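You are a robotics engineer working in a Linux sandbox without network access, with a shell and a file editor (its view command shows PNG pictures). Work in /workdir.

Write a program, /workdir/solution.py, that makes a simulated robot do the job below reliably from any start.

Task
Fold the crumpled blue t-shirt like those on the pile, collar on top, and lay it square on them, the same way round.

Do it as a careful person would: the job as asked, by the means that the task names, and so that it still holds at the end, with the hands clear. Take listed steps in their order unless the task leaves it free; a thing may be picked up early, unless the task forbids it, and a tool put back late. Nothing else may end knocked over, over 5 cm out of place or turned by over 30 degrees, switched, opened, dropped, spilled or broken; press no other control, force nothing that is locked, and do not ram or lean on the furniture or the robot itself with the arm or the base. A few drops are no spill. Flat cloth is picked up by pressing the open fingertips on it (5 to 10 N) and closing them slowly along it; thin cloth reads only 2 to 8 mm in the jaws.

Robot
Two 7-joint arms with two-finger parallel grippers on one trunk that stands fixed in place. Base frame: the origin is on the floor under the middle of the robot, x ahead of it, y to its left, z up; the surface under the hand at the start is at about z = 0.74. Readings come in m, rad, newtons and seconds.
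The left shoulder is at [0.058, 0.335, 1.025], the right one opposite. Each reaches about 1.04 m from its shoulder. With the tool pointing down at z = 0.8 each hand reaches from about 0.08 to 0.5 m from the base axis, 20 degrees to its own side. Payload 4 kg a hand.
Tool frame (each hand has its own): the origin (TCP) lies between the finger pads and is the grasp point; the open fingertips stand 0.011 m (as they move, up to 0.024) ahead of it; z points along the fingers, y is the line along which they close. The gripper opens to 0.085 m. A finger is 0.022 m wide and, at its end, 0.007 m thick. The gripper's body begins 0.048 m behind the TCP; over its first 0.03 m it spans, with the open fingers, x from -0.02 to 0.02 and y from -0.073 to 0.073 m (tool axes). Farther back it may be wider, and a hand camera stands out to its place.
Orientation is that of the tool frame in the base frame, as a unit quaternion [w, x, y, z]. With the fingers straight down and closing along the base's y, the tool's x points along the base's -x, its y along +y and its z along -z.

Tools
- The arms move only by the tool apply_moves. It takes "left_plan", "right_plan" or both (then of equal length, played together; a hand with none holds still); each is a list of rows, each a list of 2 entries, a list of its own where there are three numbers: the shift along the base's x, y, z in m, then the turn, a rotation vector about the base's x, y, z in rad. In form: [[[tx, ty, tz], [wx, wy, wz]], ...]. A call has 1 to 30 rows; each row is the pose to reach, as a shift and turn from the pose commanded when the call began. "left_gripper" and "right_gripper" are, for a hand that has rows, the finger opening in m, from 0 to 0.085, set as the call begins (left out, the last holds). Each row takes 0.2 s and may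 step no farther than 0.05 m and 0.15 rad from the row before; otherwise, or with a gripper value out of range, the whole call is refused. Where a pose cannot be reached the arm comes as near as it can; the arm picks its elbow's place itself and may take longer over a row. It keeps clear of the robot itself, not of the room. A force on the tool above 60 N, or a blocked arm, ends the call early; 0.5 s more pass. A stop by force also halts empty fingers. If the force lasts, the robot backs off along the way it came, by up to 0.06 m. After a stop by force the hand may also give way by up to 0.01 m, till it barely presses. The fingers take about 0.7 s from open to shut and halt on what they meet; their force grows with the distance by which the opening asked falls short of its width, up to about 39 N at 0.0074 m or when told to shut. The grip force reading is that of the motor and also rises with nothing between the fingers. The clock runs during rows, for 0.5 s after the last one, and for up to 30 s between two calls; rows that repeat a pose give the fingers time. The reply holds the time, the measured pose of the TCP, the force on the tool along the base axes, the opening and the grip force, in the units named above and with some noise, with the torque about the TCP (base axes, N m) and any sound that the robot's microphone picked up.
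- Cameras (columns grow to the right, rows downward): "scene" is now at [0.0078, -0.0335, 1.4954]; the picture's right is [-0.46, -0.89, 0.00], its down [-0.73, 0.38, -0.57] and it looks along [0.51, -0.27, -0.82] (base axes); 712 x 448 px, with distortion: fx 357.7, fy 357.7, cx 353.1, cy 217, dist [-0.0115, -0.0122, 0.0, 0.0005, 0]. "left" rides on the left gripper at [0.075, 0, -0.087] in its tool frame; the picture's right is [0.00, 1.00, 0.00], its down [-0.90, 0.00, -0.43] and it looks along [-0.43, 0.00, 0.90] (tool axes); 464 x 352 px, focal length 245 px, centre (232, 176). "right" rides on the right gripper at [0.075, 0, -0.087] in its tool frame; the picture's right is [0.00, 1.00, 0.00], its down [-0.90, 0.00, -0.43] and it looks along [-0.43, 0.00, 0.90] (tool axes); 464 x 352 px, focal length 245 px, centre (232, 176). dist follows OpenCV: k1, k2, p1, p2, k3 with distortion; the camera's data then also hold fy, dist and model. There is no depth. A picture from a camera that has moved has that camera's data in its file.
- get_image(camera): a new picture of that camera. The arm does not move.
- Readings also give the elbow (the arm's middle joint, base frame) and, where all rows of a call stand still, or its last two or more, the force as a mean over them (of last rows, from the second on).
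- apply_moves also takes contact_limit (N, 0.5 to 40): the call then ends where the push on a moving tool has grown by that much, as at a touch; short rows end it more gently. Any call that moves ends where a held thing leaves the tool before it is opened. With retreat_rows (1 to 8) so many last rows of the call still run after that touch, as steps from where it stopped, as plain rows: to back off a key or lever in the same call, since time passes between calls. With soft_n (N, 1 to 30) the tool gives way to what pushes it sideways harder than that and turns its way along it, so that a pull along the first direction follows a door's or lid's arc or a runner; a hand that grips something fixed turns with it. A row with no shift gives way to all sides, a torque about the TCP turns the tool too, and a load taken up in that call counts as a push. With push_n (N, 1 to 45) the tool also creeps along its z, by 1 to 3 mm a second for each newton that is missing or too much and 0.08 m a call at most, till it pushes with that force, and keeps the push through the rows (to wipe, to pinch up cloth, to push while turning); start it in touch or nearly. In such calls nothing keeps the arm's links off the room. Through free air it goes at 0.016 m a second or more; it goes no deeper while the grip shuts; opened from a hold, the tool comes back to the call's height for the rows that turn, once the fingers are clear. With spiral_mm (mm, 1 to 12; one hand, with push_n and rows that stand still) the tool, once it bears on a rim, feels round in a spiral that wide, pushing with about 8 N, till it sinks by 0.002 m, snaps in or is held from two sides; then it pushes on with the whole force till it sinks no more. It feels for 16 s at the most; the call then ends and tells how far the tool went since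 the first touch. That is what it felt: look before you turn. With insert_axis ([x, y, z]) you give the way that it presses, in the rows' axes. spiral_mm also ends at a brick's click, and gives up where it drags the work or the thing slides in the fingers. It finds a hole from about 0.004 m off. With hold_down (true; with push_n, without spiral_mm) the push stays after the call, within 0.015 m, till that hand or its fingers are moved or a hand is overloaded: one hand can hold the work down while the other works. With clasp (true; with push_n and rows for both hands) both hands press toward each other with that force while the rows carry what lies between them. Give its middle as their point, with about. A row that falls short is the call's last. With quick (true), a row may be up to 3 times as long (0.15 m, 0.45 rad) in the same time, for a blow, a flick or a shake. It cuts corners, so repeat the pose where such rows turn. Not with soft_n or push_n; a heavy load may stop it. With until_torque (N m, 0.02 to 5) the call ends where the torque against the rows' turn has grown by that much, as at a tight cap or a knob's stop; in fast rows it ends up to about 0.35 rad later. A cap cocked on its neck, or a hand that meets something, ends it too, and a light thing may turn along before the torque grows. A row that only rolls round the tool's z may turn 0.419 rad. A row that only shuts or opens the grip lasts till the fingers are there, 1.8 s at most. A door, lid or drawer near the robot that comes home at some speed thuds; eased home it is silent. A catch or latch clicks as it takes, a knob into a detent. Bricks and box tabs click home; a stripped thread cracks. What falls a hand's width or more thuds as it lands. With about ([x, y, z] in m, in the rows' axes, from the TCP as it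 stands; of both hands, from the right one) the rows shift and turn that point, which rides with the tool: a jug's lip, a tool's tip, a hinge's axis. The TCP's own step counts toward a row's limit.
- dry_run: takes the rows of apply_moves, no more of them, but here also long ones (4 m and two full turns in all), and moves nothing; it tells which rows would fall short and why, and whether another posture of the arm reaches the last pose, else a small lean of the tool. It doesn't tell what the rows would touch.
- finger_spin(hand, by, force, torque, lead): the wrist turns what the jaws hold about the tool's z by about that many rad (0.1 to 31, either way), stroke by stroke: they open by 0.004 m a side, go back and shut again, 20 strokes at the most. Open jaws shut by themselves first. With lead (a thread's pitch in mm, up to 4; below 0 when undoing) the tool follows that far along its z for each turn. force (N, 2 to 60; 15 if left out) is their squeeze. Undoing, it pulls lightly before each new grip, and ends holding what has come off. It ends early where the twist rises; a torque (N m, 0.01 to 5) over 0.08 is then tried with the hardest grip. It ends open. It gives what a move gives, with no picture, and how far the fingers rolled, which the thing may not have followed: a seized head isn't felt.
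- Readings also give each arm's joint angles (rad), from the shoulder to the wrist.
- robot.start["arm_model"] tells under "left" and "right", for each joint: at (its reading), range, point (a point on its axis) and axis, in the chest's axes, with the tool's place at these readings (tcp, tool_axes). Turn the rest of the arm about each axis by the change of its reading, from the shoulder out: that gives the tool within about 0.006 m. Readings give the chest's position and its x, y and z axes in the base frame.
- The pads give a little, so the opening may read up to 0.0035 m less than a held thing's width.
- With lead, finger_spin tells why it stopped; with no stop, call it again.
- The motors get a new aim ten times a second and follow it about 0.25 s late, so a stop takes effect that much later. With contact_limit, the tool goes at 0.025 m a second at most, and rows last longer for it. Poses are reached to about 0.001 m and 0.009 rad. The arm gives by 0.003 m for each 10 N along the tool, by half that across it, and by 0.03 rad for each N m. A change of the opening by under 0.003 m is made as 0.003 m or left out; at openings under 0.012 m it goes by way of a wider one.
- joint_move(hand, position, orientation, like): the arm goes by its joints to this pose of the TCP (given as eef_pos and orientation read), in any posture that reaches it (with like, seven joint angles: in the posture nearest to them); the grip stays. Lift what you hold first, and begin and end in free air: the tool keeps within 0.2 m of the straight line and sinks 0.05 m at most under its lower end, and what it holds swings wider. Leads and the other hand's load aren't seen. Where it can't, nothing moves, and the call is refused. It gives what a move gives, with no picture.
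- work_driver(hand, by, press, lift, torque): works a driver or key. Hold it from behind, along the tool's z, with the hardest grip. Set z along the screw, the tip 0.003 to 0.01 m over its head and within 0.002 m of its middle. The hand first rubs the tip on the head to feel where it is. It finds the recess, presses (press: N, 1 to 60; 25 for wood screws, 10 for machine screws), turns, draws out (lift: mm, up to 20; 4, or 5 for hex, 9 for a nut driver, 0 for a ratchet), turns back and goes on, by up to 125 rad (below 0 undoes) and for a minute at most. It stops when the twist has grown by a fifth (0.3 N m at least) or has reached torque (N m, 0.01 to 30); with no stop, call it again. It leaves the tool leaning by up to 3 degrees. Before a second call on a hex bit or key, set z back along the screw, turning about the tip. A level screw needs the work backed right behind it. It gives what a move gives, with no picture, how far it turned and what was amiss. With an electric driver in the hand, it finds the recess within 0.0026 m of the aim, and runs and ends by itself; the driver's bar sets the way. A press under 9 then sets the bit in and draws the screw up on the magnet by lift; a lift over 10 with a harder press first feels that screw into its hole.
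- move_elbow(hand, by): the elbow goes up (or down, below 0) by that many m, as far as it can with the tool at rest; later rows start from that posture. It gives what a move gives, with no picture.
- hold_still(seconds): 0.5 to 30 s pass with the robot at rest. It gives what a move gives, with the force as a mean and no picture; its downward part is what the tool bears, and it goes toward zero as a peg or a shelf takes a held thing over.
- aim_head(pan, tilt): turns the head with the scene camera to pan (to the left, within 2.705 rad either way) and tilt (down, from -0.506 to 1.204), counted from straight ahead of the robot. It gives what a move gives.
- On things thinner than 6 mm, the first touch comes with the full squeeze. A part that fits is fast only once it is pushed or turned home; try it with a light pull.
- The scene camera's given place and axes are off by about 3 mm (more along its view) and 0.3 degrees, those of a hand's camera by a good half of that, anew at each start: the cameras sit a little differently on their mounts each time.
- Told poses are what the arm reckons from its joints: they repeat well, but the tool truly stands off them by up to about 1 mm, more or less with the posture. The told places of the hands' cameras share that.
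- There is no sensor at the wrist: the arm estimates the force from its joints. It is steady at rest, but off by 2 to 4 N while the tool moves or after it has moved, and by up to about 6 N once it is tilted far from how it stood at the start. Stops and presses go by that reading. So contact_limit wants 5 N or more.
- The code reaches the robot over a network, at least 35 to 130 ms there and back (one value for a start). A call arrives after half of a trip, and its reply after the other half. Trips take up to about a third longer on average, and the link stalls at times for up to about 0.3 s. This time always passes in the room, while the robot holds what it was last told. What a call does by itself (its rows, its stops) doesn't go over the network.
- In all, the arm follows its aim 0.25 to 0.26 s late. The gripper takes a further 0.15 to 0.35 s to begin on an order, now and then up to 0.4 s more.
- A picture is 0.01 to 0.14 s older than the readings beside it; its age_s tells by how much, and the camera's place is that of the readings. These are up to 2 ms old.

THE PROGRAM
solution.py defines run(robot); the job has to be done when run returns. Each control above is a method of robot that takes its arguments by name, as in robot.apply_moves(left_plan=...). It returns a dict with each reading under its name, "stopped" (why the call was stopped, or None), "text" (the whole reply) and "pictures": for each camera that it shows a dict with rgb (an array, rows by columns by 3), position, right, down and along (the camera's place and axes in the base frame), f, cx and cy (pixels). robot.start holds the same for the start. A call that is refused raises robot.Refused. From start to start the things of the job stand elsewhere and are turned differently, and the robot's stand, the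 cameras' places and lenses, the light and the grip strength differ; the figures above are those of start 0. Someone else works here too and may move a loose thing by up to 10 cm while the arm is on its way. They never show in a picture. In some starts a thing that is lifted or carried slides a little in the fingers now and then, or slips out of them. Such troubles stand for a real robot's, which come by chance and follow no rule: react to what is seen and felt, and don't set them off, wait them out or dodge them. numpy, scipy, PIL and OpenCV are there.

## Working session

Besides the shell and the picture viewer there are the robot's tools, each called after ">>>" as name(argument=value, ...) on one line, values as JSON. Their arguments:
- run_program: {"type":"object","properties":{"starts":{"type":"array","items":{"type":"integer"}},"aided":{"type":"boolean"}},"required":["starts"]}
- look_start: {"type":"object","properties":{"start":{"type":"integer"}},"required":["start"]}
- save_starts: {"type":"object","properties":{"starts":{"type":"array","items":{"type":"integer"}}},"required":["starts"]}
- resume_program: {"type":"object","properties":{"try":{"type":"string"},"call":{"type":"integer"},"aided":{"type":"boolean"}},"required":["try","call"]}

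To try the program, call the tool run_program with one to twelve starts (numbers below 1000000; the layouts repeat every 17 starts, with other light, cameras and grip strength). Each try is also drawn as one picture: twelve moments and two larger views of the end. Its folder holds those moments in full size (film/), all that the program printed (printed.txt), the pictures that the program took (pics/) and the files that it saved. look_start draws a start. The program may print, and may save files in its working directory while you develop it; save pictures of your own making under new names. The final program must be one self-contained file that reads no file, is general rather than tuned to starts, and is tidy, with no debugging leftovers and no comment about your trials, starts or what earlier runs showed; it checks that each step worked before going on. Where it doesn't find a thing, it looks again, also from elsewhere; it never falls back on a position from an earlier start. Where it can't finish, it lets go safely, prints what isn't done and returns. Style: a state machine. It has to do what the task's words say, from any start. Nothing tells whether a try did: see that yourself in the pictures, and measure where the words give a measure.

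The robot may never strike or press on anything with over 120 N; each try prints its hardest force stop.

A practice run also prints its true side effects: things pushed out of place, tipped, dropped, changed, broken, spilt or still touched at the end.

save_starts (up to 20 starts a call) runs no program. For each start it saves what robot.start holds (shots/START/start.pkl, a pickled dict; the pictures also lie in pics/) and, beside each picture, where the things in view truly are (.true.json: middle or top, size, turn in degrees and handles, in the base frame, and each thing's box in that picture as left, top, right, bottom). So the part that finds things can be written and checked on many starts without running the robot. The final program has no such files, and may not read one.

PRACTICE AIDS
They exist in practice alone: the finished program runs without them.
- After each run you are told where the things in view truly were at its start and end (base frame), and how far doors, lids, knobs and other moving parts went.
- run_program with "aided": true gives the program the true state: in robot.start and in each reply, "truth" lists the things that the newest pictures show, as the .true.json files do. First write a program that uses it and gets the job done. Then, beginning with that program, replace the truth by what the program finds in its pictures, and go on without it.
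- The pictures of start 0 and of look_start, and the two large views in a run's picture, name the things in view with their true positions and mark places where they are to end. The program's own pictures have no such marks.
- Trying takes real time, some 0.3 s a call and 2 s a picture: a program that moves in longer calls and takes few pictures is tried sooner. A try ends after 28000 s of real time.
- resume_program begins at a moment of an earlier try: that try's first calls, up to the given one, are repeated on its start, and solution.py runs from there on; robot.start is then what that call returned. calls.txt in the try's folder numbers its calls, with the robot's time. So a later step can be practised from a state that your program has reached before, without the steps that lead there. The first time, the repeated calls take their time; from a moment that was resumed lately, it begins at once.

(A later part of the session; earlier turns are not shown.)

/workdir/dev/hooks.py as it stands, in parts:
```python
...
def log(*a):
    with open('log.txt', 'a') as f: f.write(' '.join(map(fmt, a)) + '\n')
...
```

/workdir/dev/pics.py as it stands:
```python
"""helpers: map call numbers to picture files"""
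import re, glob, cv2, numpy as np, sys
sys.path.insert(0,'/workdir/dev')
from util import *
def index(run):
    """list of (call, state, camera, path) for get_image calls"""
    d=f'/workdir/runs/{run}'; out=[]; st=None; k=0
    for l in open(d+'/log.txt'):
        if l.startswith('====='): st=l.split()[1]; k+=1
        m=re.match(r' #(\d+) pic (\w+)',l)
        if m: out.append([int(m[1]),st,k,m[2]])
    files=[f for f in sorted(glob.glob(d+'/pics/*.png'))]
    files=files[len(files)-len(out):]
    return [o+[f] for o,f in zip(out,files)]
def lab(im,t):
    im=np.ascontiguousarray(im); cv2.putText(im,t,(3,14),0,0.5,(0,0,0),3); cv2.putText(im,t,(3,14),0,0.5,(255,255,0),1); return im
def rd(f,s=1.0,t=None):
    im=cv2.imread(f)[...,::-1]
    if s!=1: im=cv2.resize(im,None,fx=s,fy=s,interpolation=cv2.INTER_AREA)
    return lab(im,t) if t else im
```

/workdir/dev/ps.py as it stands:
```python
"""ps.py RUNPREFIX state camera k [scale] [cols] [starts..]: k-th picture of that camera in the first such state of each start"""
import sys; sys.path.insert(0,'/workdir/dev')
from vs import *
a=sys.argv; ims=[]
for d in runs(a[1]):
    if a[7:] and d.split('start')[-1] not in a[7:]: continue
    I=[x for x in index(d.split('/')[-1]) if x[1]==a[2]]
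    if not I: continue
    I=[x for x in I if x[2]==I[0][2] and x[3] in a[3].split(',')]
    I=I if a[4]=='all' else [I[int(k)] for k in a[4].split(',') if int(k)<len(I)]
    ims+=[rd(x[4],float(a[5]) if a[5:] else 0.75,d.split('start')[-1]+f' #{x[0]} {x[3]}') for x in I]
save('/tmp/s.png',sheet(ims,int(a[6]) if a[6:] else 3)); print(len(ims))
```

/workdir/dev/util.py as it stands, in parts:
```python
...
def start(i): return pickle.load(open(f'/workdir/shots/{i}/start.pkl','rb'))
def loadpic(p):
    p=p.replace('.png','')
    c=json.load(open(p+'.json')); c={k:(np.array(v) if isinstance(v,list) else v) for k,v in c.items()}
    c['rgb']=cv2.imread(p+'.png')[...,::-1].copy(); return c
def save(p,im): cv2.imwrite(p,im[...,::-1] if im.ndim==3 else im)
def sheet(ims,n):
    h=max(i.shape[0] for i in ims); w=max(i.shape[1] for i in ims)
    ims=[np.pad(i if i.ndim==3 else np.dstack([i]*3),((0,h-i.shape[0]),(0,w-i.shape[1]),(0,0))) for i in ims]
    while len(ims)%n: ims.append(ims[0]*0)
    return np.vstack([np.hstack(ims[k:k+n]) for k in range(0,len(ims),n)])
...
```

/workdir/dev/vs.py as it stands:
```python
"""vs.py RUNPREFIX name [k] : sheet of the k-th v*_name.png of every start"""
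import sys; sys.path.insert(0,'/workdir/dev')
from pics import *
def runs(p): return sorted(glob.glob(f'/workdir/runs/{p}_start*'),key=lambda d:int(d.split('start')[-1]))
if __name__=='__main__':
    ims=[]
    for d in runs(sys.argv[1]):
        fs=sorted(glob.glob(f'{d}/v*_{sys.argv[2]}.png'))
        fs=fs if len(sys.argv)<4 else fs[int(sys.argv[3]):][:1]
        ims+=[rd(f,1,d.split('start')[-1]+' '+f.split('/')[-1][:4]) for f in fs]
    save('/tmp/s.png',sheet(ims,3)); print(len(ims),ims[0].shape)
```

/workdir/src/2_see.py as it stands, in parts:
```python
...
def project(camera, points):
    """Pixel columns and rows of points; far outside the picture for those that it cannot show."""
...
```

View /tmp/s.png

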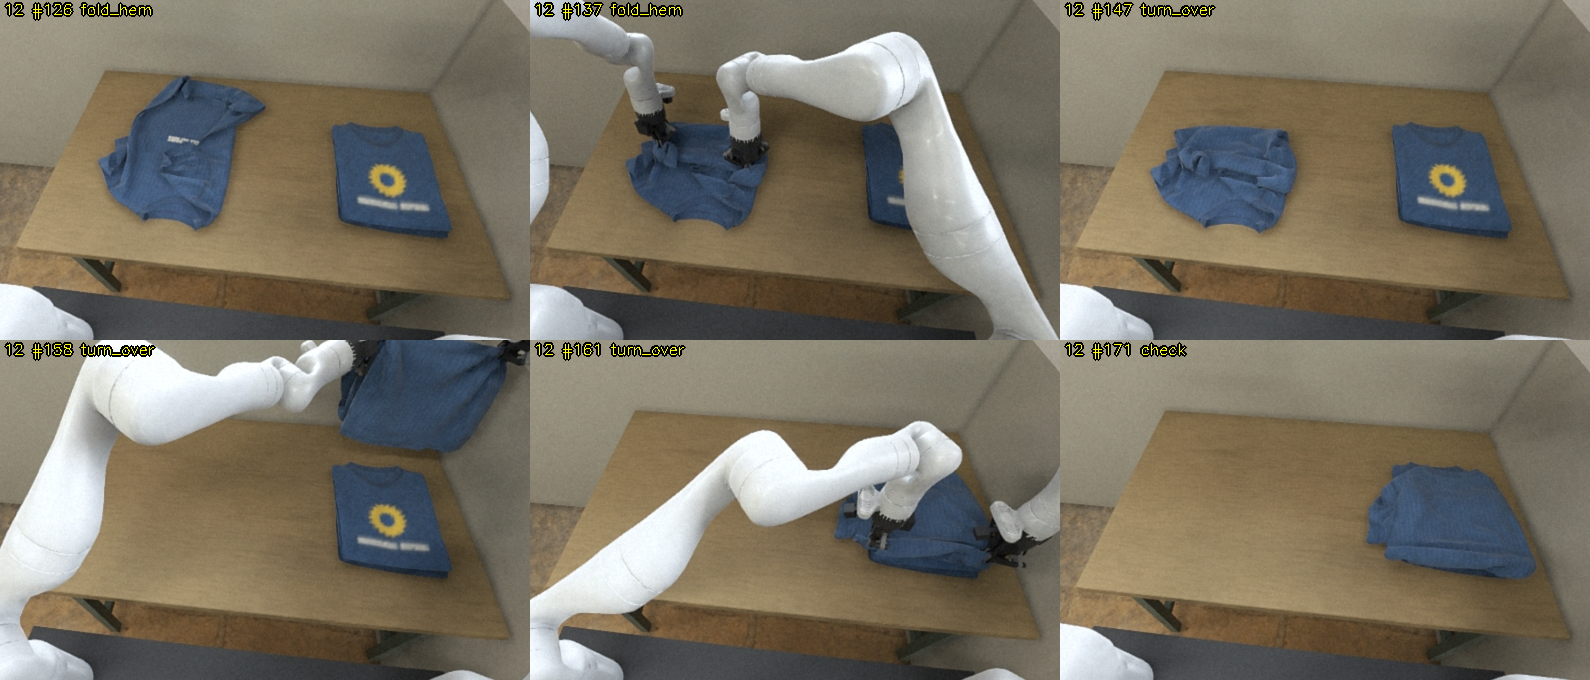

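```bash
cd /workdir && python dev/ps.py 010 lay_by_sleeves scene 0,1 0.55 4 && head -c 1500 runs/010_start0/calls.txt; python - <<'E'
import re,glob,numpy as np
for d in sorted(glob.glob('/workdir/runs/010_*')):
    L=open(d+'/log.txt').read().splitlines(); st=None
    for i,l in enumerate(L):
        if l.startswith('====='): st=l.split()[1]
        if re.search(r'apply_moves (l2,r2|l2|r2) ',l) and re.search(r'apply_moves (l1,r1|l1|r1) ',L[i+1]) and st in('fold_sides','fold_hem'):
            w=L[i+1].split()[2]; P=L[i+1].split('|')[1:]
            for h,p,sy in zip('lr',P,(.335,-.335)):
                if h in w:
                    t=np.array(re.search(r'\[(.*?)\]',p)[1].split(),float)
                    print(d[-2:],st,h,t,'dist %.3f'%np.hypot(t[0]-.058,t[1]-sy),p[p.index('F'):].rsplit(' e')[0])
E
```

```text
22
1 8.2 s joint_move
2 16.1 s joint_move
3 17.3 s aim_head
4 17.4 s get_image
5 18.9 s aim_head
6 18.9 s get_image
7 21.0 s apply_moves
8 22.0 s hold_still
9 22.1 s get_image
10 24.4 s apply_moves
11 25.4 s hold_still
12 25.5 s get_image
13 28.0 s joint_move
14 28.3 s get_image
15 30.9 s apply_moves
16 31.0 s get_image
17 32.4 s apply_moves
18 35.8 s apply_moves
19 37.8 s apply_moves
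20 42.9 s apply_moves
21 42.9 s get_image
22 43.9 s apply_moves
23 43.9 s get_image
24 44.0 s get_image
25 44.1 s get_image
26 46.4 s apply_moves
27 51.9 s apply_moves
28 52.0 s get_image
29 52.0 s get_image
30 54.9 s apply_moves
31 56.6 s apply_moves
32 59.9 s apply_moves
33 59.9 s get_image
34 60.0 s get_image
35 60.1 s get_image
36 62.7 s apply_moves
37 65.2 s apply_moves
38 65.2 s get_image
39 65.3 s get_image
40 66.9 s apply_moves
41 66.9 s get_image
42 67.0 s get_image
43 69.0 s apply_moves
44 73.9 s apply_moves
45 74.0 s get_image
46 74.0 s get_image
47 79.2 s apply_moves
48 79.2 s get_image
49 83.0 s apply_moves
50 83.1 s get_image
51 84.8 s apply_moves
52 84.8 s get_image
53 84.9 s get_image
54 86.2 s apply_moves
55 88.1 s apply_moves
56 88.1 s get_image
57 89.3 s apply_moves
58 90.3 s apply_moves
59 95.8 s apply_moves
60 95.8 s get_image
61 99.9 s apply_moves
62 99.9 s get_image
63 104.0 s apply_moves
64 105.3 s apply_moves
65 105.4 s get_image
66 105.4 s get_image
67 105.5 s get_image
68 106.8 s apply_moves
69 110.7 s joint_move
70 114.4 s joint_move
71 114.5 s get_image
72 117.7 s applyt0 fold_sides l [0.909 0.385 0.009] dist 0.852 F[1.2, -0.3, 7.2] w0.0029
t0 fold_sides r [ 0.92  -0.03   0.012] dist 0.914 F[-4.4, 2.3, 5.7] w0.004
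t0 fold_hem l [0.936 0.186 0.025] dist 0.891 F[0.3, -0.9, 2.6] w0.0
t0 fold_hem l [0.936 0.186 0.028] dist 0.891 F[-0.2, -1.0, 2.7] w0.0
t0 fold_hem l [0.936 0.185 0.03 ] dist 0.891 F[-0.2, -0.8, 3.4] w0.0
t0 fold_hem l [0.937 0.186 0.021] dist 0.892 F[0.3, -1.1, 3.2] w0.0
t0 fold_hem l [0.935 0.185 0.011] dist 0.890 F[0.6, -0.8, 11.3] w0.0044
t1 fold_sides l [0.673 0.395 0.006] dist 0.618 F[-1.6, 0.1, 8.0] w0.0036
t1 fold_sides r [ 0.685 -0.021  0.006] dist 0.701 F[-1.8, 2.7, 8.8] w0.0076
12 fold_sides l [0.87  0.345 0.009] dist 0.812 F[-0.2, -1.8, 5.2] w0.0041
12 fold_sides r [ 0.831 -0.069  0.013] dist 0.817 F[1.6, 1.9, 5.9] w0.0067
12 fold_hem l [0.907 0.265 0.012] dist 0.852 F[-1.9, -2.1, 8.7] w0.0044
12 fold_hem r [0.852 0.013 0.014] dist 0.867 F[0.1, -1.0, 10.2] w0.0063
14 fold_sides l [0.72  0.177 0.007] dist 0.681 F[-1.1, -0.1, 5.4] w0.0048
14 fold_sides r [ 0.635 -0.232  0.007] dist 0.586 F[0.0, 2.1, 5.2] w0.0044
16 fold_sides l [0.733 0.233 0.006] dist 0.683 F[1.9, -1.6, 9.7] w0.0053
16 fold_sides r [ 0.773 -0.183  0.007] dist 0.731 F[1.2, 1.0, 8.4] w0.0026
16 fold_hem l [0.805 0.126 0.008] dist 0.776 F[0.3, 0.4, 8.9] w0.0063
16 fold_hem r [ 0.839 -0.131  0.005] dist 0.807 F[-3.0, -0.5, 7.7] w0.0
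16 fold_hem l [0.801 0.142 0.008] dist 0.768 F[1.2, 1.0, 9.9] w0.0089
16 fold_hem r [ 0.848 -0.117  0.005] dist 0.820 F[-4.4, -1.5, 8.3] w0.0
16 fold_hem l [0.807 0.144 0.008] dist 0.773 F[0.8, 1.2, 8.5] w0.0056
16 fold_hem r [ 0.852 -0.11   0.006] dist 0.825 F[0.2, -0.9, 6.3] w0.0
t2 fold_sides l [0.749 0.507 0.008] dist 0.712 F[-0.4, -1.8, 6.6] w0.0061
t2 fold_sides r [0.738 0.098 0.009] dist 0.806 F[0.7, 0.4, 6.5] w0.0054
t4 fold_sides l [0.592 0.172 0.008] dist 0.558 F[0.7, 1.1, 6.2] w0.0059
t4 fold_sides r [ 0.595 -0.245  0.008] dist 0.544 F[-0.5, 1.9, 6.0] w0.0065
t5 fold_sides l [ 0.577 -0.112  0.007] dist 0.685 F[-0.2, 2.4, 8.0] w0.0063
t5 fold_sides r [ 0.528 -0.528  0.012] dist 0.508 F[-0.4, 0.2, 7.6] w0.0033
t6 fold_sides l [0.822 0.475 0.009] dist 0.777 F[1.1, -0.6, 5.9] w0.0065
t6 fold_sides r [0.871 0.065 0.014] dist 0.906 F[-0.6, -1.0, 6.4] w0.0032
t6 fold_hem l [0.885 0.26  0.009] dist 0.830 F[-0.3, 0.8, 9.5] w0.0043
t7 fold_sides l [0.985 0.014 0.013] dist 0.981 F[1.4, 2.3, 6.5] w0.0
t7 fold_sides r [ 0.886 -0.389  0.009] dist 0.830 F[-0.5, -0.9, 7.1] w0.0035
t7 fold_sides l [0.977 0.005 0.014] dist 0.976 F[-2.6, 4.5, 5.4] w0.0029
t7 fold_sides r [ 0.883 -0.398  0.01 ] dist 0.827 F[-0.1, -1.1, 8.9] w0.0059
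```

View /tmp/s.png

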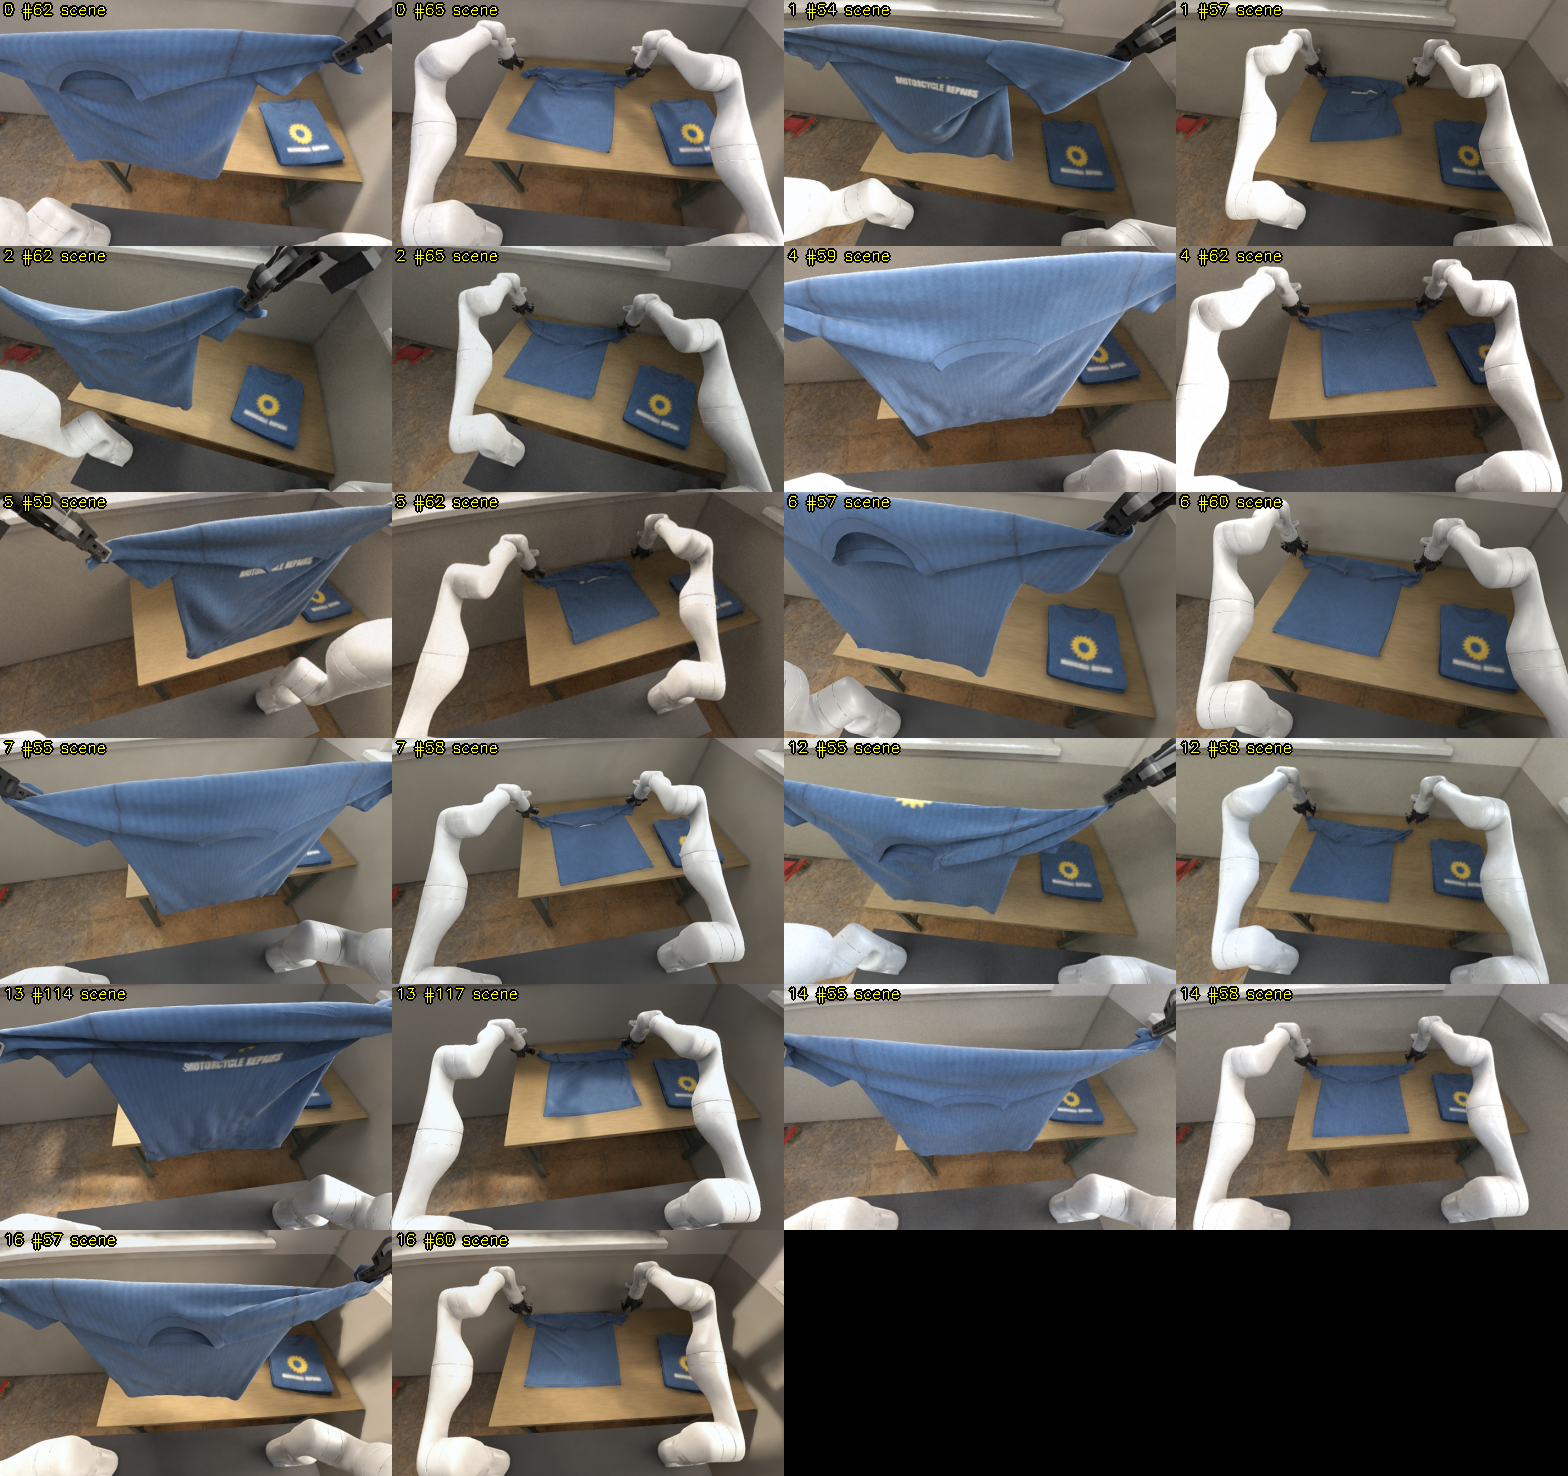

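```bash
cd /workdir && ls runs | tr '\n' ' '; ls runs/004_start6/pics | tr '\n' ' '; grep -n -i "hem" -A14 runs/004_start6/solution.py | tail -60 | cut -c1-220
```

```text
002_start1 003_start0 003_start1 003_start12 003_start2 003_start3 003_start6 004_start0 004_start1 004_start11 004_start12 004_start14 004_start15 004_start16 004_start3 004_start5 004_start6 004_start8 004_start9 005_start0 005_start1 005_start10 005_start11 005_start2 005_start3 005_start4 005_start5 005_start6 005_start7 005_start8 005_start9 006_start0 006_start1 006_start10 006_start11 006_start2 006_start3 006_start4 006_start5 006_start6 006_start7 006_start8 006_start9 007_start0 008_start1 009_start0 010_start0 010_start1 010_start12 010_start13 010_start14 010_start15 010_start16 010_start2 010_start4 010_start5 010_start6 010_start7 000_left.json 000_left.png 000_right.json 000_right.png 000_scene.json 000_scene.png 006_scene.json 006_scene.png 007_left.json 007_left.png 008_right.json 008_right.png 021_scene.json 021_scene.png 022_left.json 022_left.png 026_left.json 026_left.png 028_scene.json 028_scene.png 030_scene.json 030_scene.png 031_right.json 031_right.png 035_right.json 035_right.png 037_scene.json 037_scene.png 045_scene.json 045_scene.png 046_left.json 046_left.png 047_right.json 047_right.png 054_left.json 054_left.png 055_right.json 055_right.png 057_scene.json 057_scene.png 065_scene.json 065_scene.png 066_left.json 066_left.png 067_right.json 067_right.png 073_left.json 073_left.png 074_right.json 074_right.png 077_scene.json 077_scene.png 085_scene.json 085_scene.png 086_left.json 086_left.png 087_right.json 087_right.png 196:    hem=min(HANDS,key=nearest); sl=OTHER[hem]; ih,isl=nearest(hem),nearest(sl); print('HOLD',hem,ih,isl)
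197:    y={hem:yl-0.07 if hem=='left' else yp+0.1}; y[sl]=y[hem]+SIDE[sl]*(L-0.03)
198-    xs=max(x0+0.05,0.3)
199-    def mid(h):
200-        v=nat(h,(H[0],y[h]*0.7+H[1]*0.3,1.55 if h==A else 1.25)); v[5]=CUR[h][5]/2; return v
201-    go(**{h:[mid(h),nat(h,(0.5,y[h],1.4))] for h in HANDS},**Q)
202-    b.pic()
203:    ye={hem:y[hem],sl:float(np.clip(y[sl],yp+0.09,yl-0.03))}; xe=min(xs+0.54,0.88)
204-    go(**{h:[nat(h,(xs,y[h],1.32)),nat(h,(xs+0.36,y[h],1.0)),nat(h,(xe,ye[h],0.80))] for h in HANDS},quick=True,step=0.06,turn=0.2)
205-    def release():
206-        b.grip(n=1,left=0.06,right=0.06)
207-        go(**{h:nat(h,b.pos(h)+[-0.02,0,0.16]) for h in HANDS})
208-        gopark(); b.pic(); b.pic('left'); b.pic('right')
209-    release()
210-    pairs=[[(ih,5-isl),(0,1)],[(2,3),(0,1)],[(ih,5-isl),(ih,5-isl)],[(ih,5-isl),(0,1)]][k%4]
211-    for pair in pairs:
212-        sh=b.shirt(); c=np.array(sh['centre']); pts=sorted([np.array(sh['own_corners'][i%4]) for i in pair],key=lambda p:-p[1]); print('PAIR',pair,pts)
213-        if min(p[2] for p in pts)<0.73: print('off table'); return
214-        P={};Y={}
215-        for h,q in zip(HANDS,pts):
216-            d=(c-q)*[1,1,0]; d/=np.linalg.norm(d); P[h]=np.r_[(q+0.03*d)[:2],0.763]
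217-            s=P[h]-shoulder(h); a=np.arctan2(s[1],s[0])
```

```bash
cd /workdir && sed -n 217,240p runs/004_start6/solution.py | cut -c1-250; python - <<'E'
import sys; sys.path.insert(0,'/workdir/dev')
from pics import *
ims=[rd(f'runs/004_start6/pics/{k}_scene.png',0.75,k) for k in('065','077','085')]
for s in (13,6,7):
    I=[x for x in index(f'010_start{s}') if x[3]=='scene' and x[1] in('lay_by_hem',)]
    ims+=[rd(x[4],0.75,f'{s} #{x[0]} {x[1]}') for x in I[:3]]
save('/tmp/s.png',sheet(ims,3))
E
```

```text
            s=P[h]-shoulder(h); a=np.arctan2(s[1],s[0])
            Y[h]=None if np.hypot(*s[:2])>0.69 else a+(np.arctan2(d[1],d[0])-a+np.pi/2)%np.pi-np.pi/2
        w=[0.04,0.06][k%2]
        for h in HANDS: P[h][2]-=0.003*(k%2)
        go(**{h:nat(h,P[h]+[0,0,0.07],Y[h]) for h in HANDS},grip={h:w for h in HANDS})
        if k<6:
            go(**{h:nat(h,P[h],Y[h]) for h in HANDS})
            b.grip(n=2,left=w,right=w,push_n=7)
            b.grip(n=1,left=0,right=0,push_n=7)
        else:
            go(**{h:[nat(h,P[h]+[0,0,0.004],Y[h]),nat(h,P[h]-[0,0,0.003],Y[h])] for h in HANDS})
            b.grip(n=1,left=0,right=0)
        b.pic('left'); b.pic('right')
        sep,D={(0,1):(0.44,0.72),(2,3):(0.74,0.62)}.get(pair,(0.53,0.82))
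        yc=yl-0.36; y={h:yc+SIDE[h]*sep/2 for h in HANDS}
        go(**{h:[nat(h,P[h]+[0,0,0.12],Y[h]),nat(h,(0.55,y[h],1.2)),nat(h,(0.55,y[h],0.8+D))] for h in HANDS},**Q)
        b.pic()
        xs=max(x0-0.08,0.3); xe=min(x0+0.64,0.92)
        z1=min(0.74+D,0.74+(xe-xs)-0.05)
        go(**{h:[nat(h,(xs,y[h],0.78+D)),nat(h,(xs,y[h],z1)),nat(h,(xs+0.4,y[h],z1-0.33)),nat(h,(xe,y[h],0.79))] for h in HANDS},quick=True,step=0.06,turn=0.2)
        release()
    print('wall',time.time())
```

View /tmp/s.png

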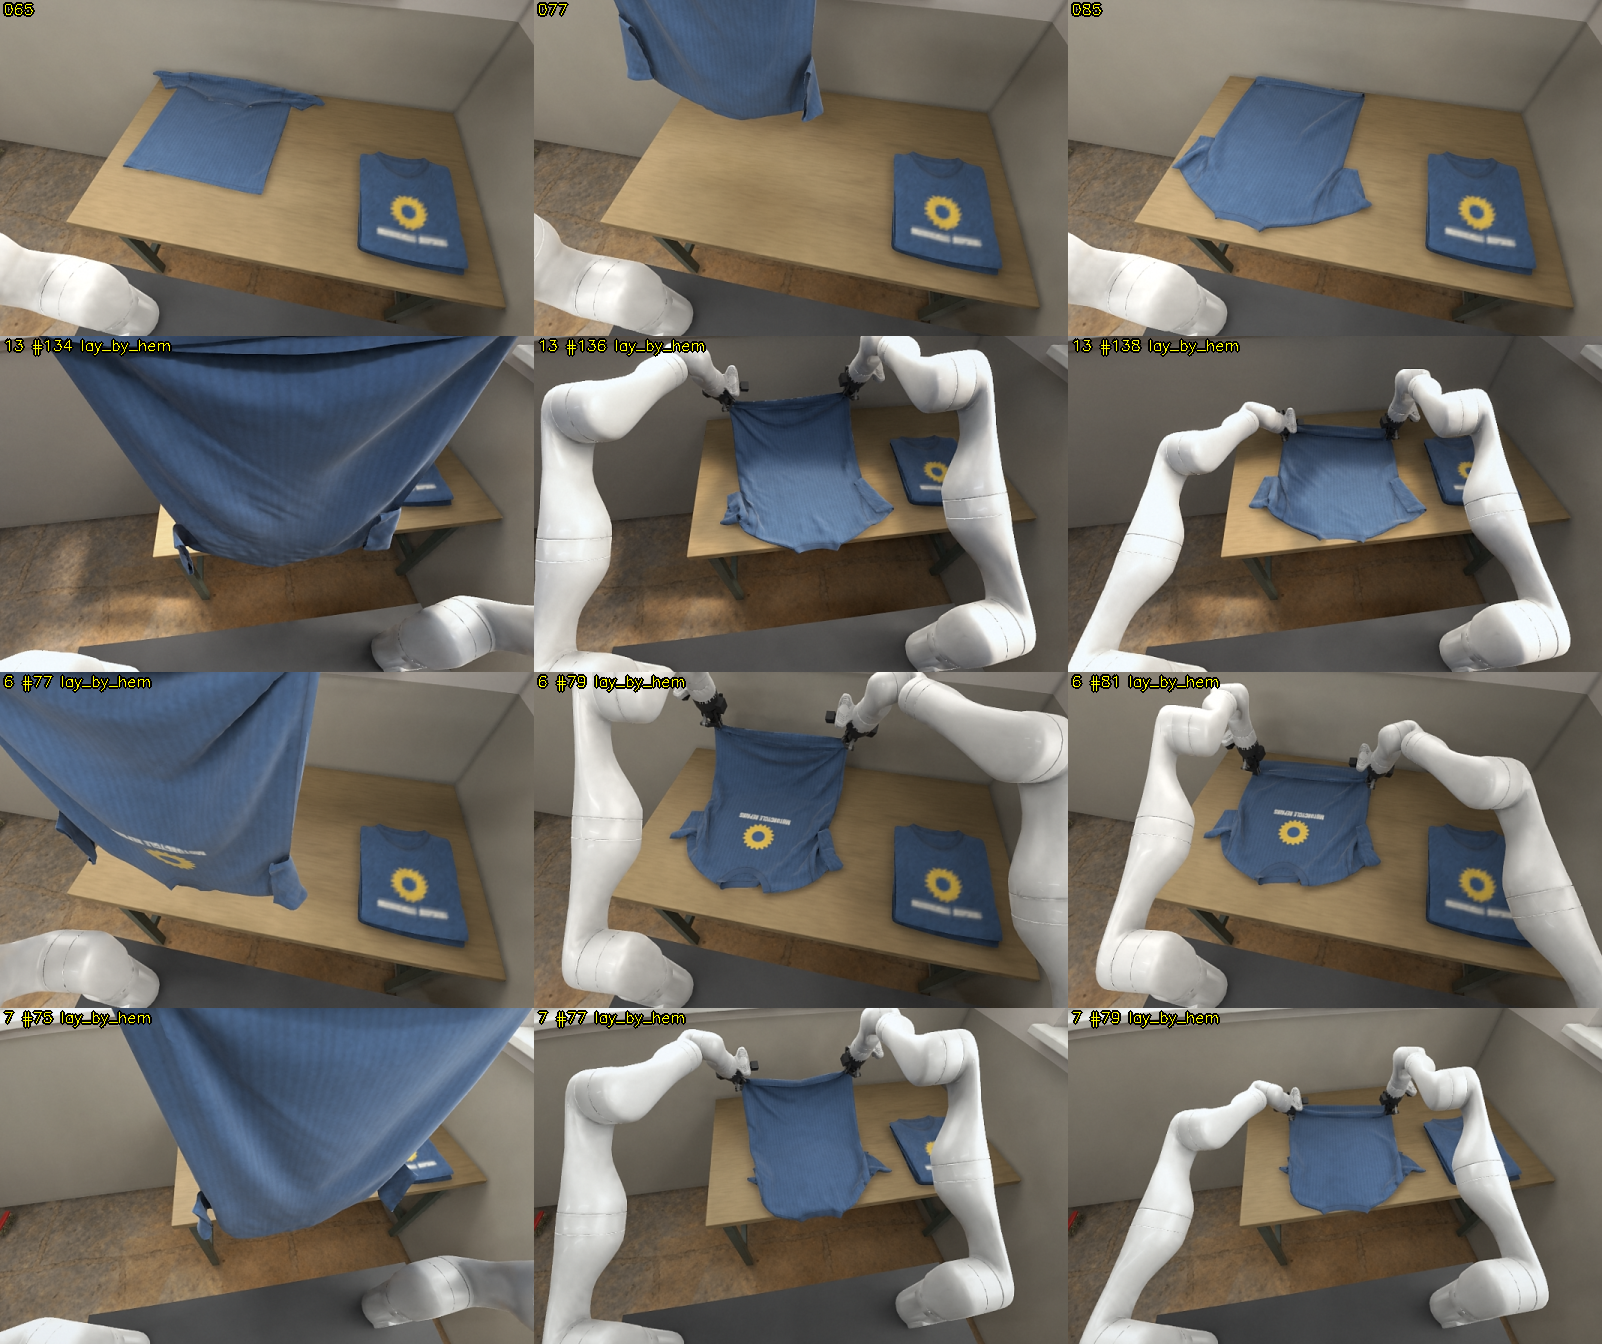

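```bash
cd /workdir && python - <<'E'
import sys,re; sys.path.insert(0,'/workdir/dev')
from pics import *
ims=[]
O=np.array([[.235,0],[.237,.405],[.29,.385],[.367,.515],[.2,.625],[.095,.668]])
for s in (0,1,2,6,7,12,13,14,16):
    I=[x for x in index(f'010_start{s}') if x[3]=='scene' and x[1]=='fold_sides'][0]
    l=[l for l in open(f'runs/010_start{s}/log.txt') if l.startswith('INSPECT shirt')][0]
    m=re.search(r'-> <\[(.*?)\] ([\d.]+)',l); o=np.array(m[1].split(),float); a=np.radians(float(m[2]))
    ah=np.array([np.cos(a),np.sin(a)]); ri=np.array([ah[1],-ah[0]]); c=loadpic(I[4])
    for sd in (1,-1):
        U,Vv=np.meshgrid(np.arange(.4,.12,-.0011) if sd>0 else -np.arange(.12,.4,.0011),np.arange(.3,.7,.0011))
        P=o+U[...,None]*ri+Vv[...,None]*ah
        uv=project(c,np.dstack([P,U*0+.745])).astype(np.float32)
        im=cv2.remap(c['rgb'],uv[...,0],uv[...,1],cv2.INTER_CUBIC).astype(float); im=np.clip((im-np.median(im[150:250,100:150,1]))*2+130,0,255).astype(np.uint8)
        pts=np.c_[((.4-O[:,0]) if sd>0 else O[:,0]-.12)/.0011,(O[:,1]-.3)/.0011].astype(np.int32); cv2.polylines(im,[pts],False,(255,0,0))
        ims.append(lab(im,f'{s}'))
save('/tmp/s.png',sheet(ims,6))
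E
```

```text
(no output)
```

View /tmp/s.png

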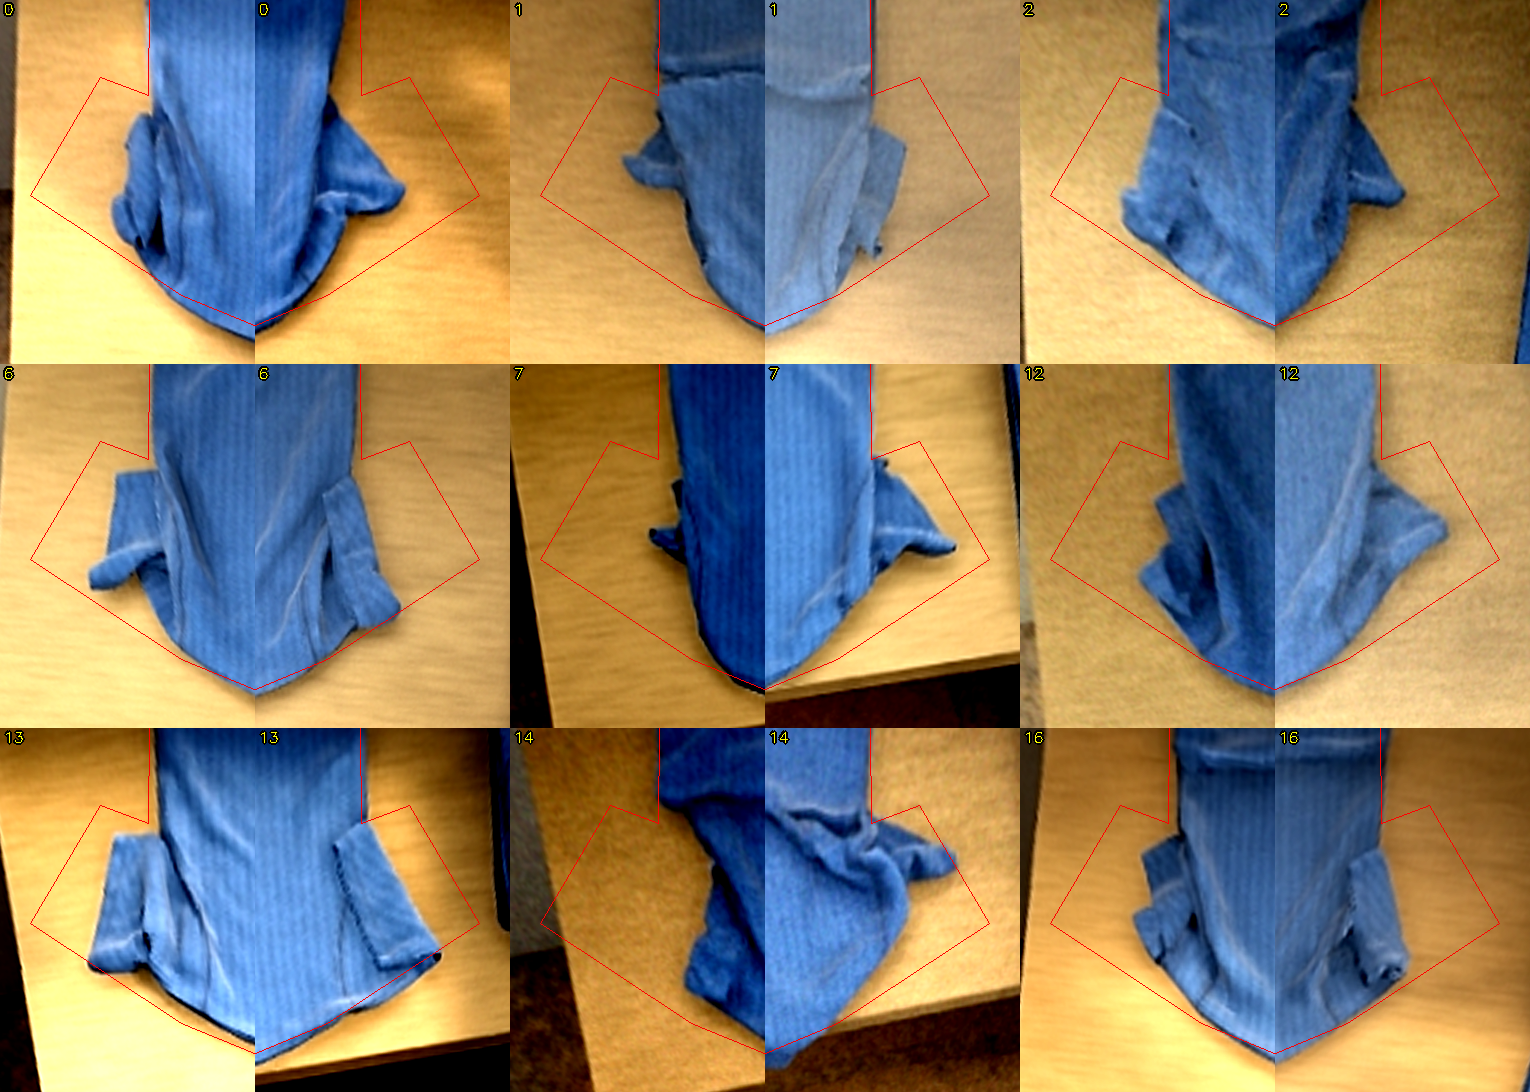

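```bash
cd /workdir && grep -n -B2 -A2 "stopped" runs/010_start2/log.txt | cut -c1-330; sed -n '/===== take_lowest/,$p' runs/010_start15/log.txt | cut -c1-200 | grep -v " pic " | head -42; python - <<'E'
import sys; sys.path.insert(0,'/workdir/dev')
from pics import *
print(start(0)['arm_model']['left']['range'])
ims=[]
for s,lo,hi in ((15,20,36),(13,30,48),(7,167,185)):
    I=[x for x in index(f'010_start{s}') if lo<x[0]<=hi]
    k=[i for i,x in enumerate(I) if x[3]!='scene'][0]
    ims+=[rd(x[4],0.6 if x[3]=='scene' else 0.76,f'{s} #{x[0]} {x[1]}') for x in I[k-1:k+3]]
save('/tmp/s.png',sheet(ims,4))
E
```

```text
96- #68 apply_moves l4,r4 real 18 t=108.7 | [0.84  0.651 0.161] F[-0.4, 0.2, 1.3] w0.0401 e0.50 | [ 0.84  -0.     0.159] F[1.2, -1.3, -0.8] w0.0394 e-0.20 
97- #69 joint_move  real 4 t=112.6 | [0.558 0.329 0.62 ] F[0.7, 0.4, 0.5] w0.0401 e0.34 | [0.84  0.    0.159] F[0.8, -1.1, -1.5] w0.0394 e-0.20 
98: #70 joint_move  real 3 t=114.2 | [0.558 0.329 0.62 ] F[-1.7, -0.3, -0.5] w0.0401 e0.33 | [ 0.835 -0.053  0.251] F[2.3, 0.1, -4.2] w0.0394 e-0.23 stopped (right hand): the force on the tool passed its limit at 60 N (the readings are from after the stop); the commanded pose is now the measured one
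99-===== take_hem call 70.0 wall 1825.8834
100- #71 pic scene {'centre': [0.682, 0.314, 0.745], 'top_z': 0.767, 'own_corners': [[0.37, 0.562, 0.742], [0.365, 0.096, 0.742], [0.863, -0.037, 0.763], [0.782, 0.643, 0.741]], 'neck': [0.679, 0.287, 0.746]}
===== take_lowest call 20.0 wall 440.4473
   hangs 44.7 0.175 0.0186
LOWEST [0.5694, 0.0299, 0.225] holder [0.5405, 0.061, 0.7006]
 #24 apply_moves r6 real 42 t=47.0 | [0.541 0.061 0.7  ] F[-1.5, 5.1, 3.1] w0.0096 e0.42 | [0.572 0.048 0.243] F[3.1, -0.1, 1.0] w0.0853 e-0.24 
 #25 apply_moves r1 real 39 t=49.0 | [0.541 0.06  0.7  ] F[-1.3, 5.1, 3.1] w0.0096 e0.42 | [0.573 0.048 0.243] F[4.3, -0.6, 1.6] w0.0 e-0.24 
 #28 apply_moves r6 real 40 t=51.0 | [0.541 0.06  0.7  ] F[-1.0, 5.2, 4.0] w0.0096 e0.42 | [ 0.5   -0.101  0.15 ] F[4.4, -0.8, 0.5] w0.0853 e-0.40 
LOWEST [0.5727, 0.0283, 0.225] holder [0.5413, 0.0604, 0.7001]
 #31 apply_moves r6 real 43 t=53.3 | [0.541 0.06  0.7  ] F[-0.5, 5.7, 3.7] w0.0096 e0.42 | [0.575 0.046 0.243] F[3.0, -0.4, 1.5] w0.0853 e-0.27 
 #32 apply_moves r1 real 33 t=55.1 | [0.541 0.06  0.7  ] F[-0.5, 5.9, 3.7] w0.0096 e0.42 | [0.575 0.046 0.242] F[3.0, -0.3, 1.5] w0.0 e-0.27 
 #35 apply_moves r6 real 38 t=57.1 | [0.541 0.06  0.7  ] F[-1.7, 5.7, 4.6] w0.0096 e0.42 | [ 0.5   -0.099  0.151] F[4.4, -0.8, 0.7] w0.0853 e-0.43 
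LOWEST [0.5726, 0.0281, 0.225] holder [0.5408, 0.0605, 0.7001]
 #38 apply_moves r7 real 39 t=59.6 | [0.541 0.06  0.7  ] F[-1.6, 5.6, 3.6] w0.0096 e0.42 | [0.577 0.046 0.252] F[2.7, -1.2, 1.1] w0.0853 e-0.27 
 #39 apply_moves r1 real 29 t=61.4 | [0.541 0.06  0.7  ] F[-1.7, 5.4, 3.7] w0.0096 e0.42 | [0.576 0.046 0.252] F[2.6, -1.1, 1.1] w0.0 e-0.27 
 #42 apply_moves r6 real 34 t=63.4 | [0.541 0.061 0.7  ] F[-0.5, 4.4, 3.9] w0.0096 e0.42 | [ 0.5   -0.1    0.151] F[4.0, -0.7, 0.4] w0.0853 e-0.46 
LOWEST [0.5721, 0.0279, 0.225] holder [0.5408, 0.0606, 0.7001]
 #45 apply_moves r7 real 49 t=65.9 | [0.541 0.06  0.7  ] F[0.6, 4.1, 5.5] w0.0096 e0.42 | [0.575 0.045 0.265] F[4.2, -0.5, 0.3] w0.0853 e-0.28 
 #46 apply_moves r1 real 29 t=67.7 | [0.541 0.06  0.7  ] F[0.7, 4.0, 5.7] w0.0096 e0.42 | [0.576 0.045 0.264] F[3.7, -0.7, 0.7] w0.0 e-0.28 
 #49 apply_moves r6 real 28 t=69.7 | [0.541 0.06  0.7  ] F[-0.6, 5.1, 4.8] w0.0096 e0.42 | [ 0.5   -0.1    0.151] F[3.8, -1.0, 0.4] w0.0853 e-0.47 
SETBACK could not take the lowest corner
 #51 apply_moves l16 real 81 t=73.7 | [0.65  0.271 0.14 ] F[-1.2, -1.5, 2.3] w0.0092 e0.36 | [ 0.5  -0.1   0.15] F[3.5, -0.7, 0.9] w0.0853 e-0.47 
 #52 apply_moves l1,r1 real 21 t=75.1 | [0.649 0.271 0.14 ] F[-1.3, -2.6, 1.6] w0.0604 e0.36 | [ 0.5  -0.1   0.15] F[3.7, -0.7, 1.0] w0.06 e-0.47 
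 #53 apply_moves l4,r4 real 13 t=76.5 | [0.649 0.272 0.261] F[-0.9, -1.9, 3.1] w0.0604 e0.36 | [ 0.499 -0.1    0.27 ] F[3.9, -1.4, 0.8] w0.06 e-0.43 
 #54 joint_move  real 2 t=78.7 | [0.558 0.329 0.62 ] F[-3.9, -1.5, 3.6] w0.0608 e0.34 | [ 0.499 -0.1    0.27 ] F[4.5, -0.9, 1.6] w0.06 e-0.43 
 #55 joint_move  real 4 t=83.3 | [0.558 0.328 0.619] F[-1.3, -1.7, 2.8] w0.0608 e0.34 | [ 0.558 -0.328  0.62 ] F[1.4, 0.8, 0.1] w0.06 e-0.33 
===== pick_up call 55.0 wall 1063.5548
print area 0.0
sleeve fit <[0.818 0.333] 249.9 [-1.  1. -1.]> 0.3075 face up 0.0
 #57 apply_moves l6 real 2 t=85.6 | [0.658 0.347 0.183] F[-0.5, 0.5, 2.3] w0.0853 e0.34 | [ 0.558 -0.329  0.619] F[0.5, 0.0, -0.3] w0.06 e-0.33 
 #59 apply_moves l4 real 12 t=87.2 | [0.657 0.348 0.039] F[1.0, 0.8, 1.6] w0.0853 e0.34 | [ 0.558 -0.329  0.619] F[0.3, 0.2, -0.3] w0.06 e-0.33 
 #60 apply_moves l1 real 33 t=88.8 | [0.656 0.347 0.038] F[-1.3, -2.9, 0.4] w0.0272 e0.34 | [ 0.558 -0.329  0.619] F[0.4, 0.2, -0.3] w0.06 e-0.33 stopped in row 1 (left hand): the held thing left the 
 #61 apply_moves l6 real 46 t=91.2 | [0.54  0.091 0.35 ] F[0.1, -0.1, 3.0] w0.0 e0.35 | [ 0.558 -0.328  0.619] F[0.8, -0.2, 0.6] w0.06 e-0.33 
SETBACK the cloth slipped out of the fingers
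 #63 apply_moves l1,r1 real 2 t=92.7 | [0.54  0.091 0.351] F[0.0, 0.1, 3.4] w0.06 e0.35 | [ 0.558 -0.328  0.619] F[0.9, -0.2, 0.6] w0.06 e-0.33 
 #64 joint_move  real 2 t=95.3 | [0.558 0.329 0.62 ] F[-0.6, -0.9, 3.4] w0.06 e0.33 | [ 0.558 -0.328  0.619] F[0.5, 1.2, -0.6] w0.06 e-0.33 
END wall 1170.1507
[[-3.05433, 3.05433], [-2.19911, 2.19911], [-3.05433, 3.05433], [0.03491, 2.53073], [-3.05433, 3.05433], [-2.04204, 2.04204], [-3.05433, 3.05433]]
```

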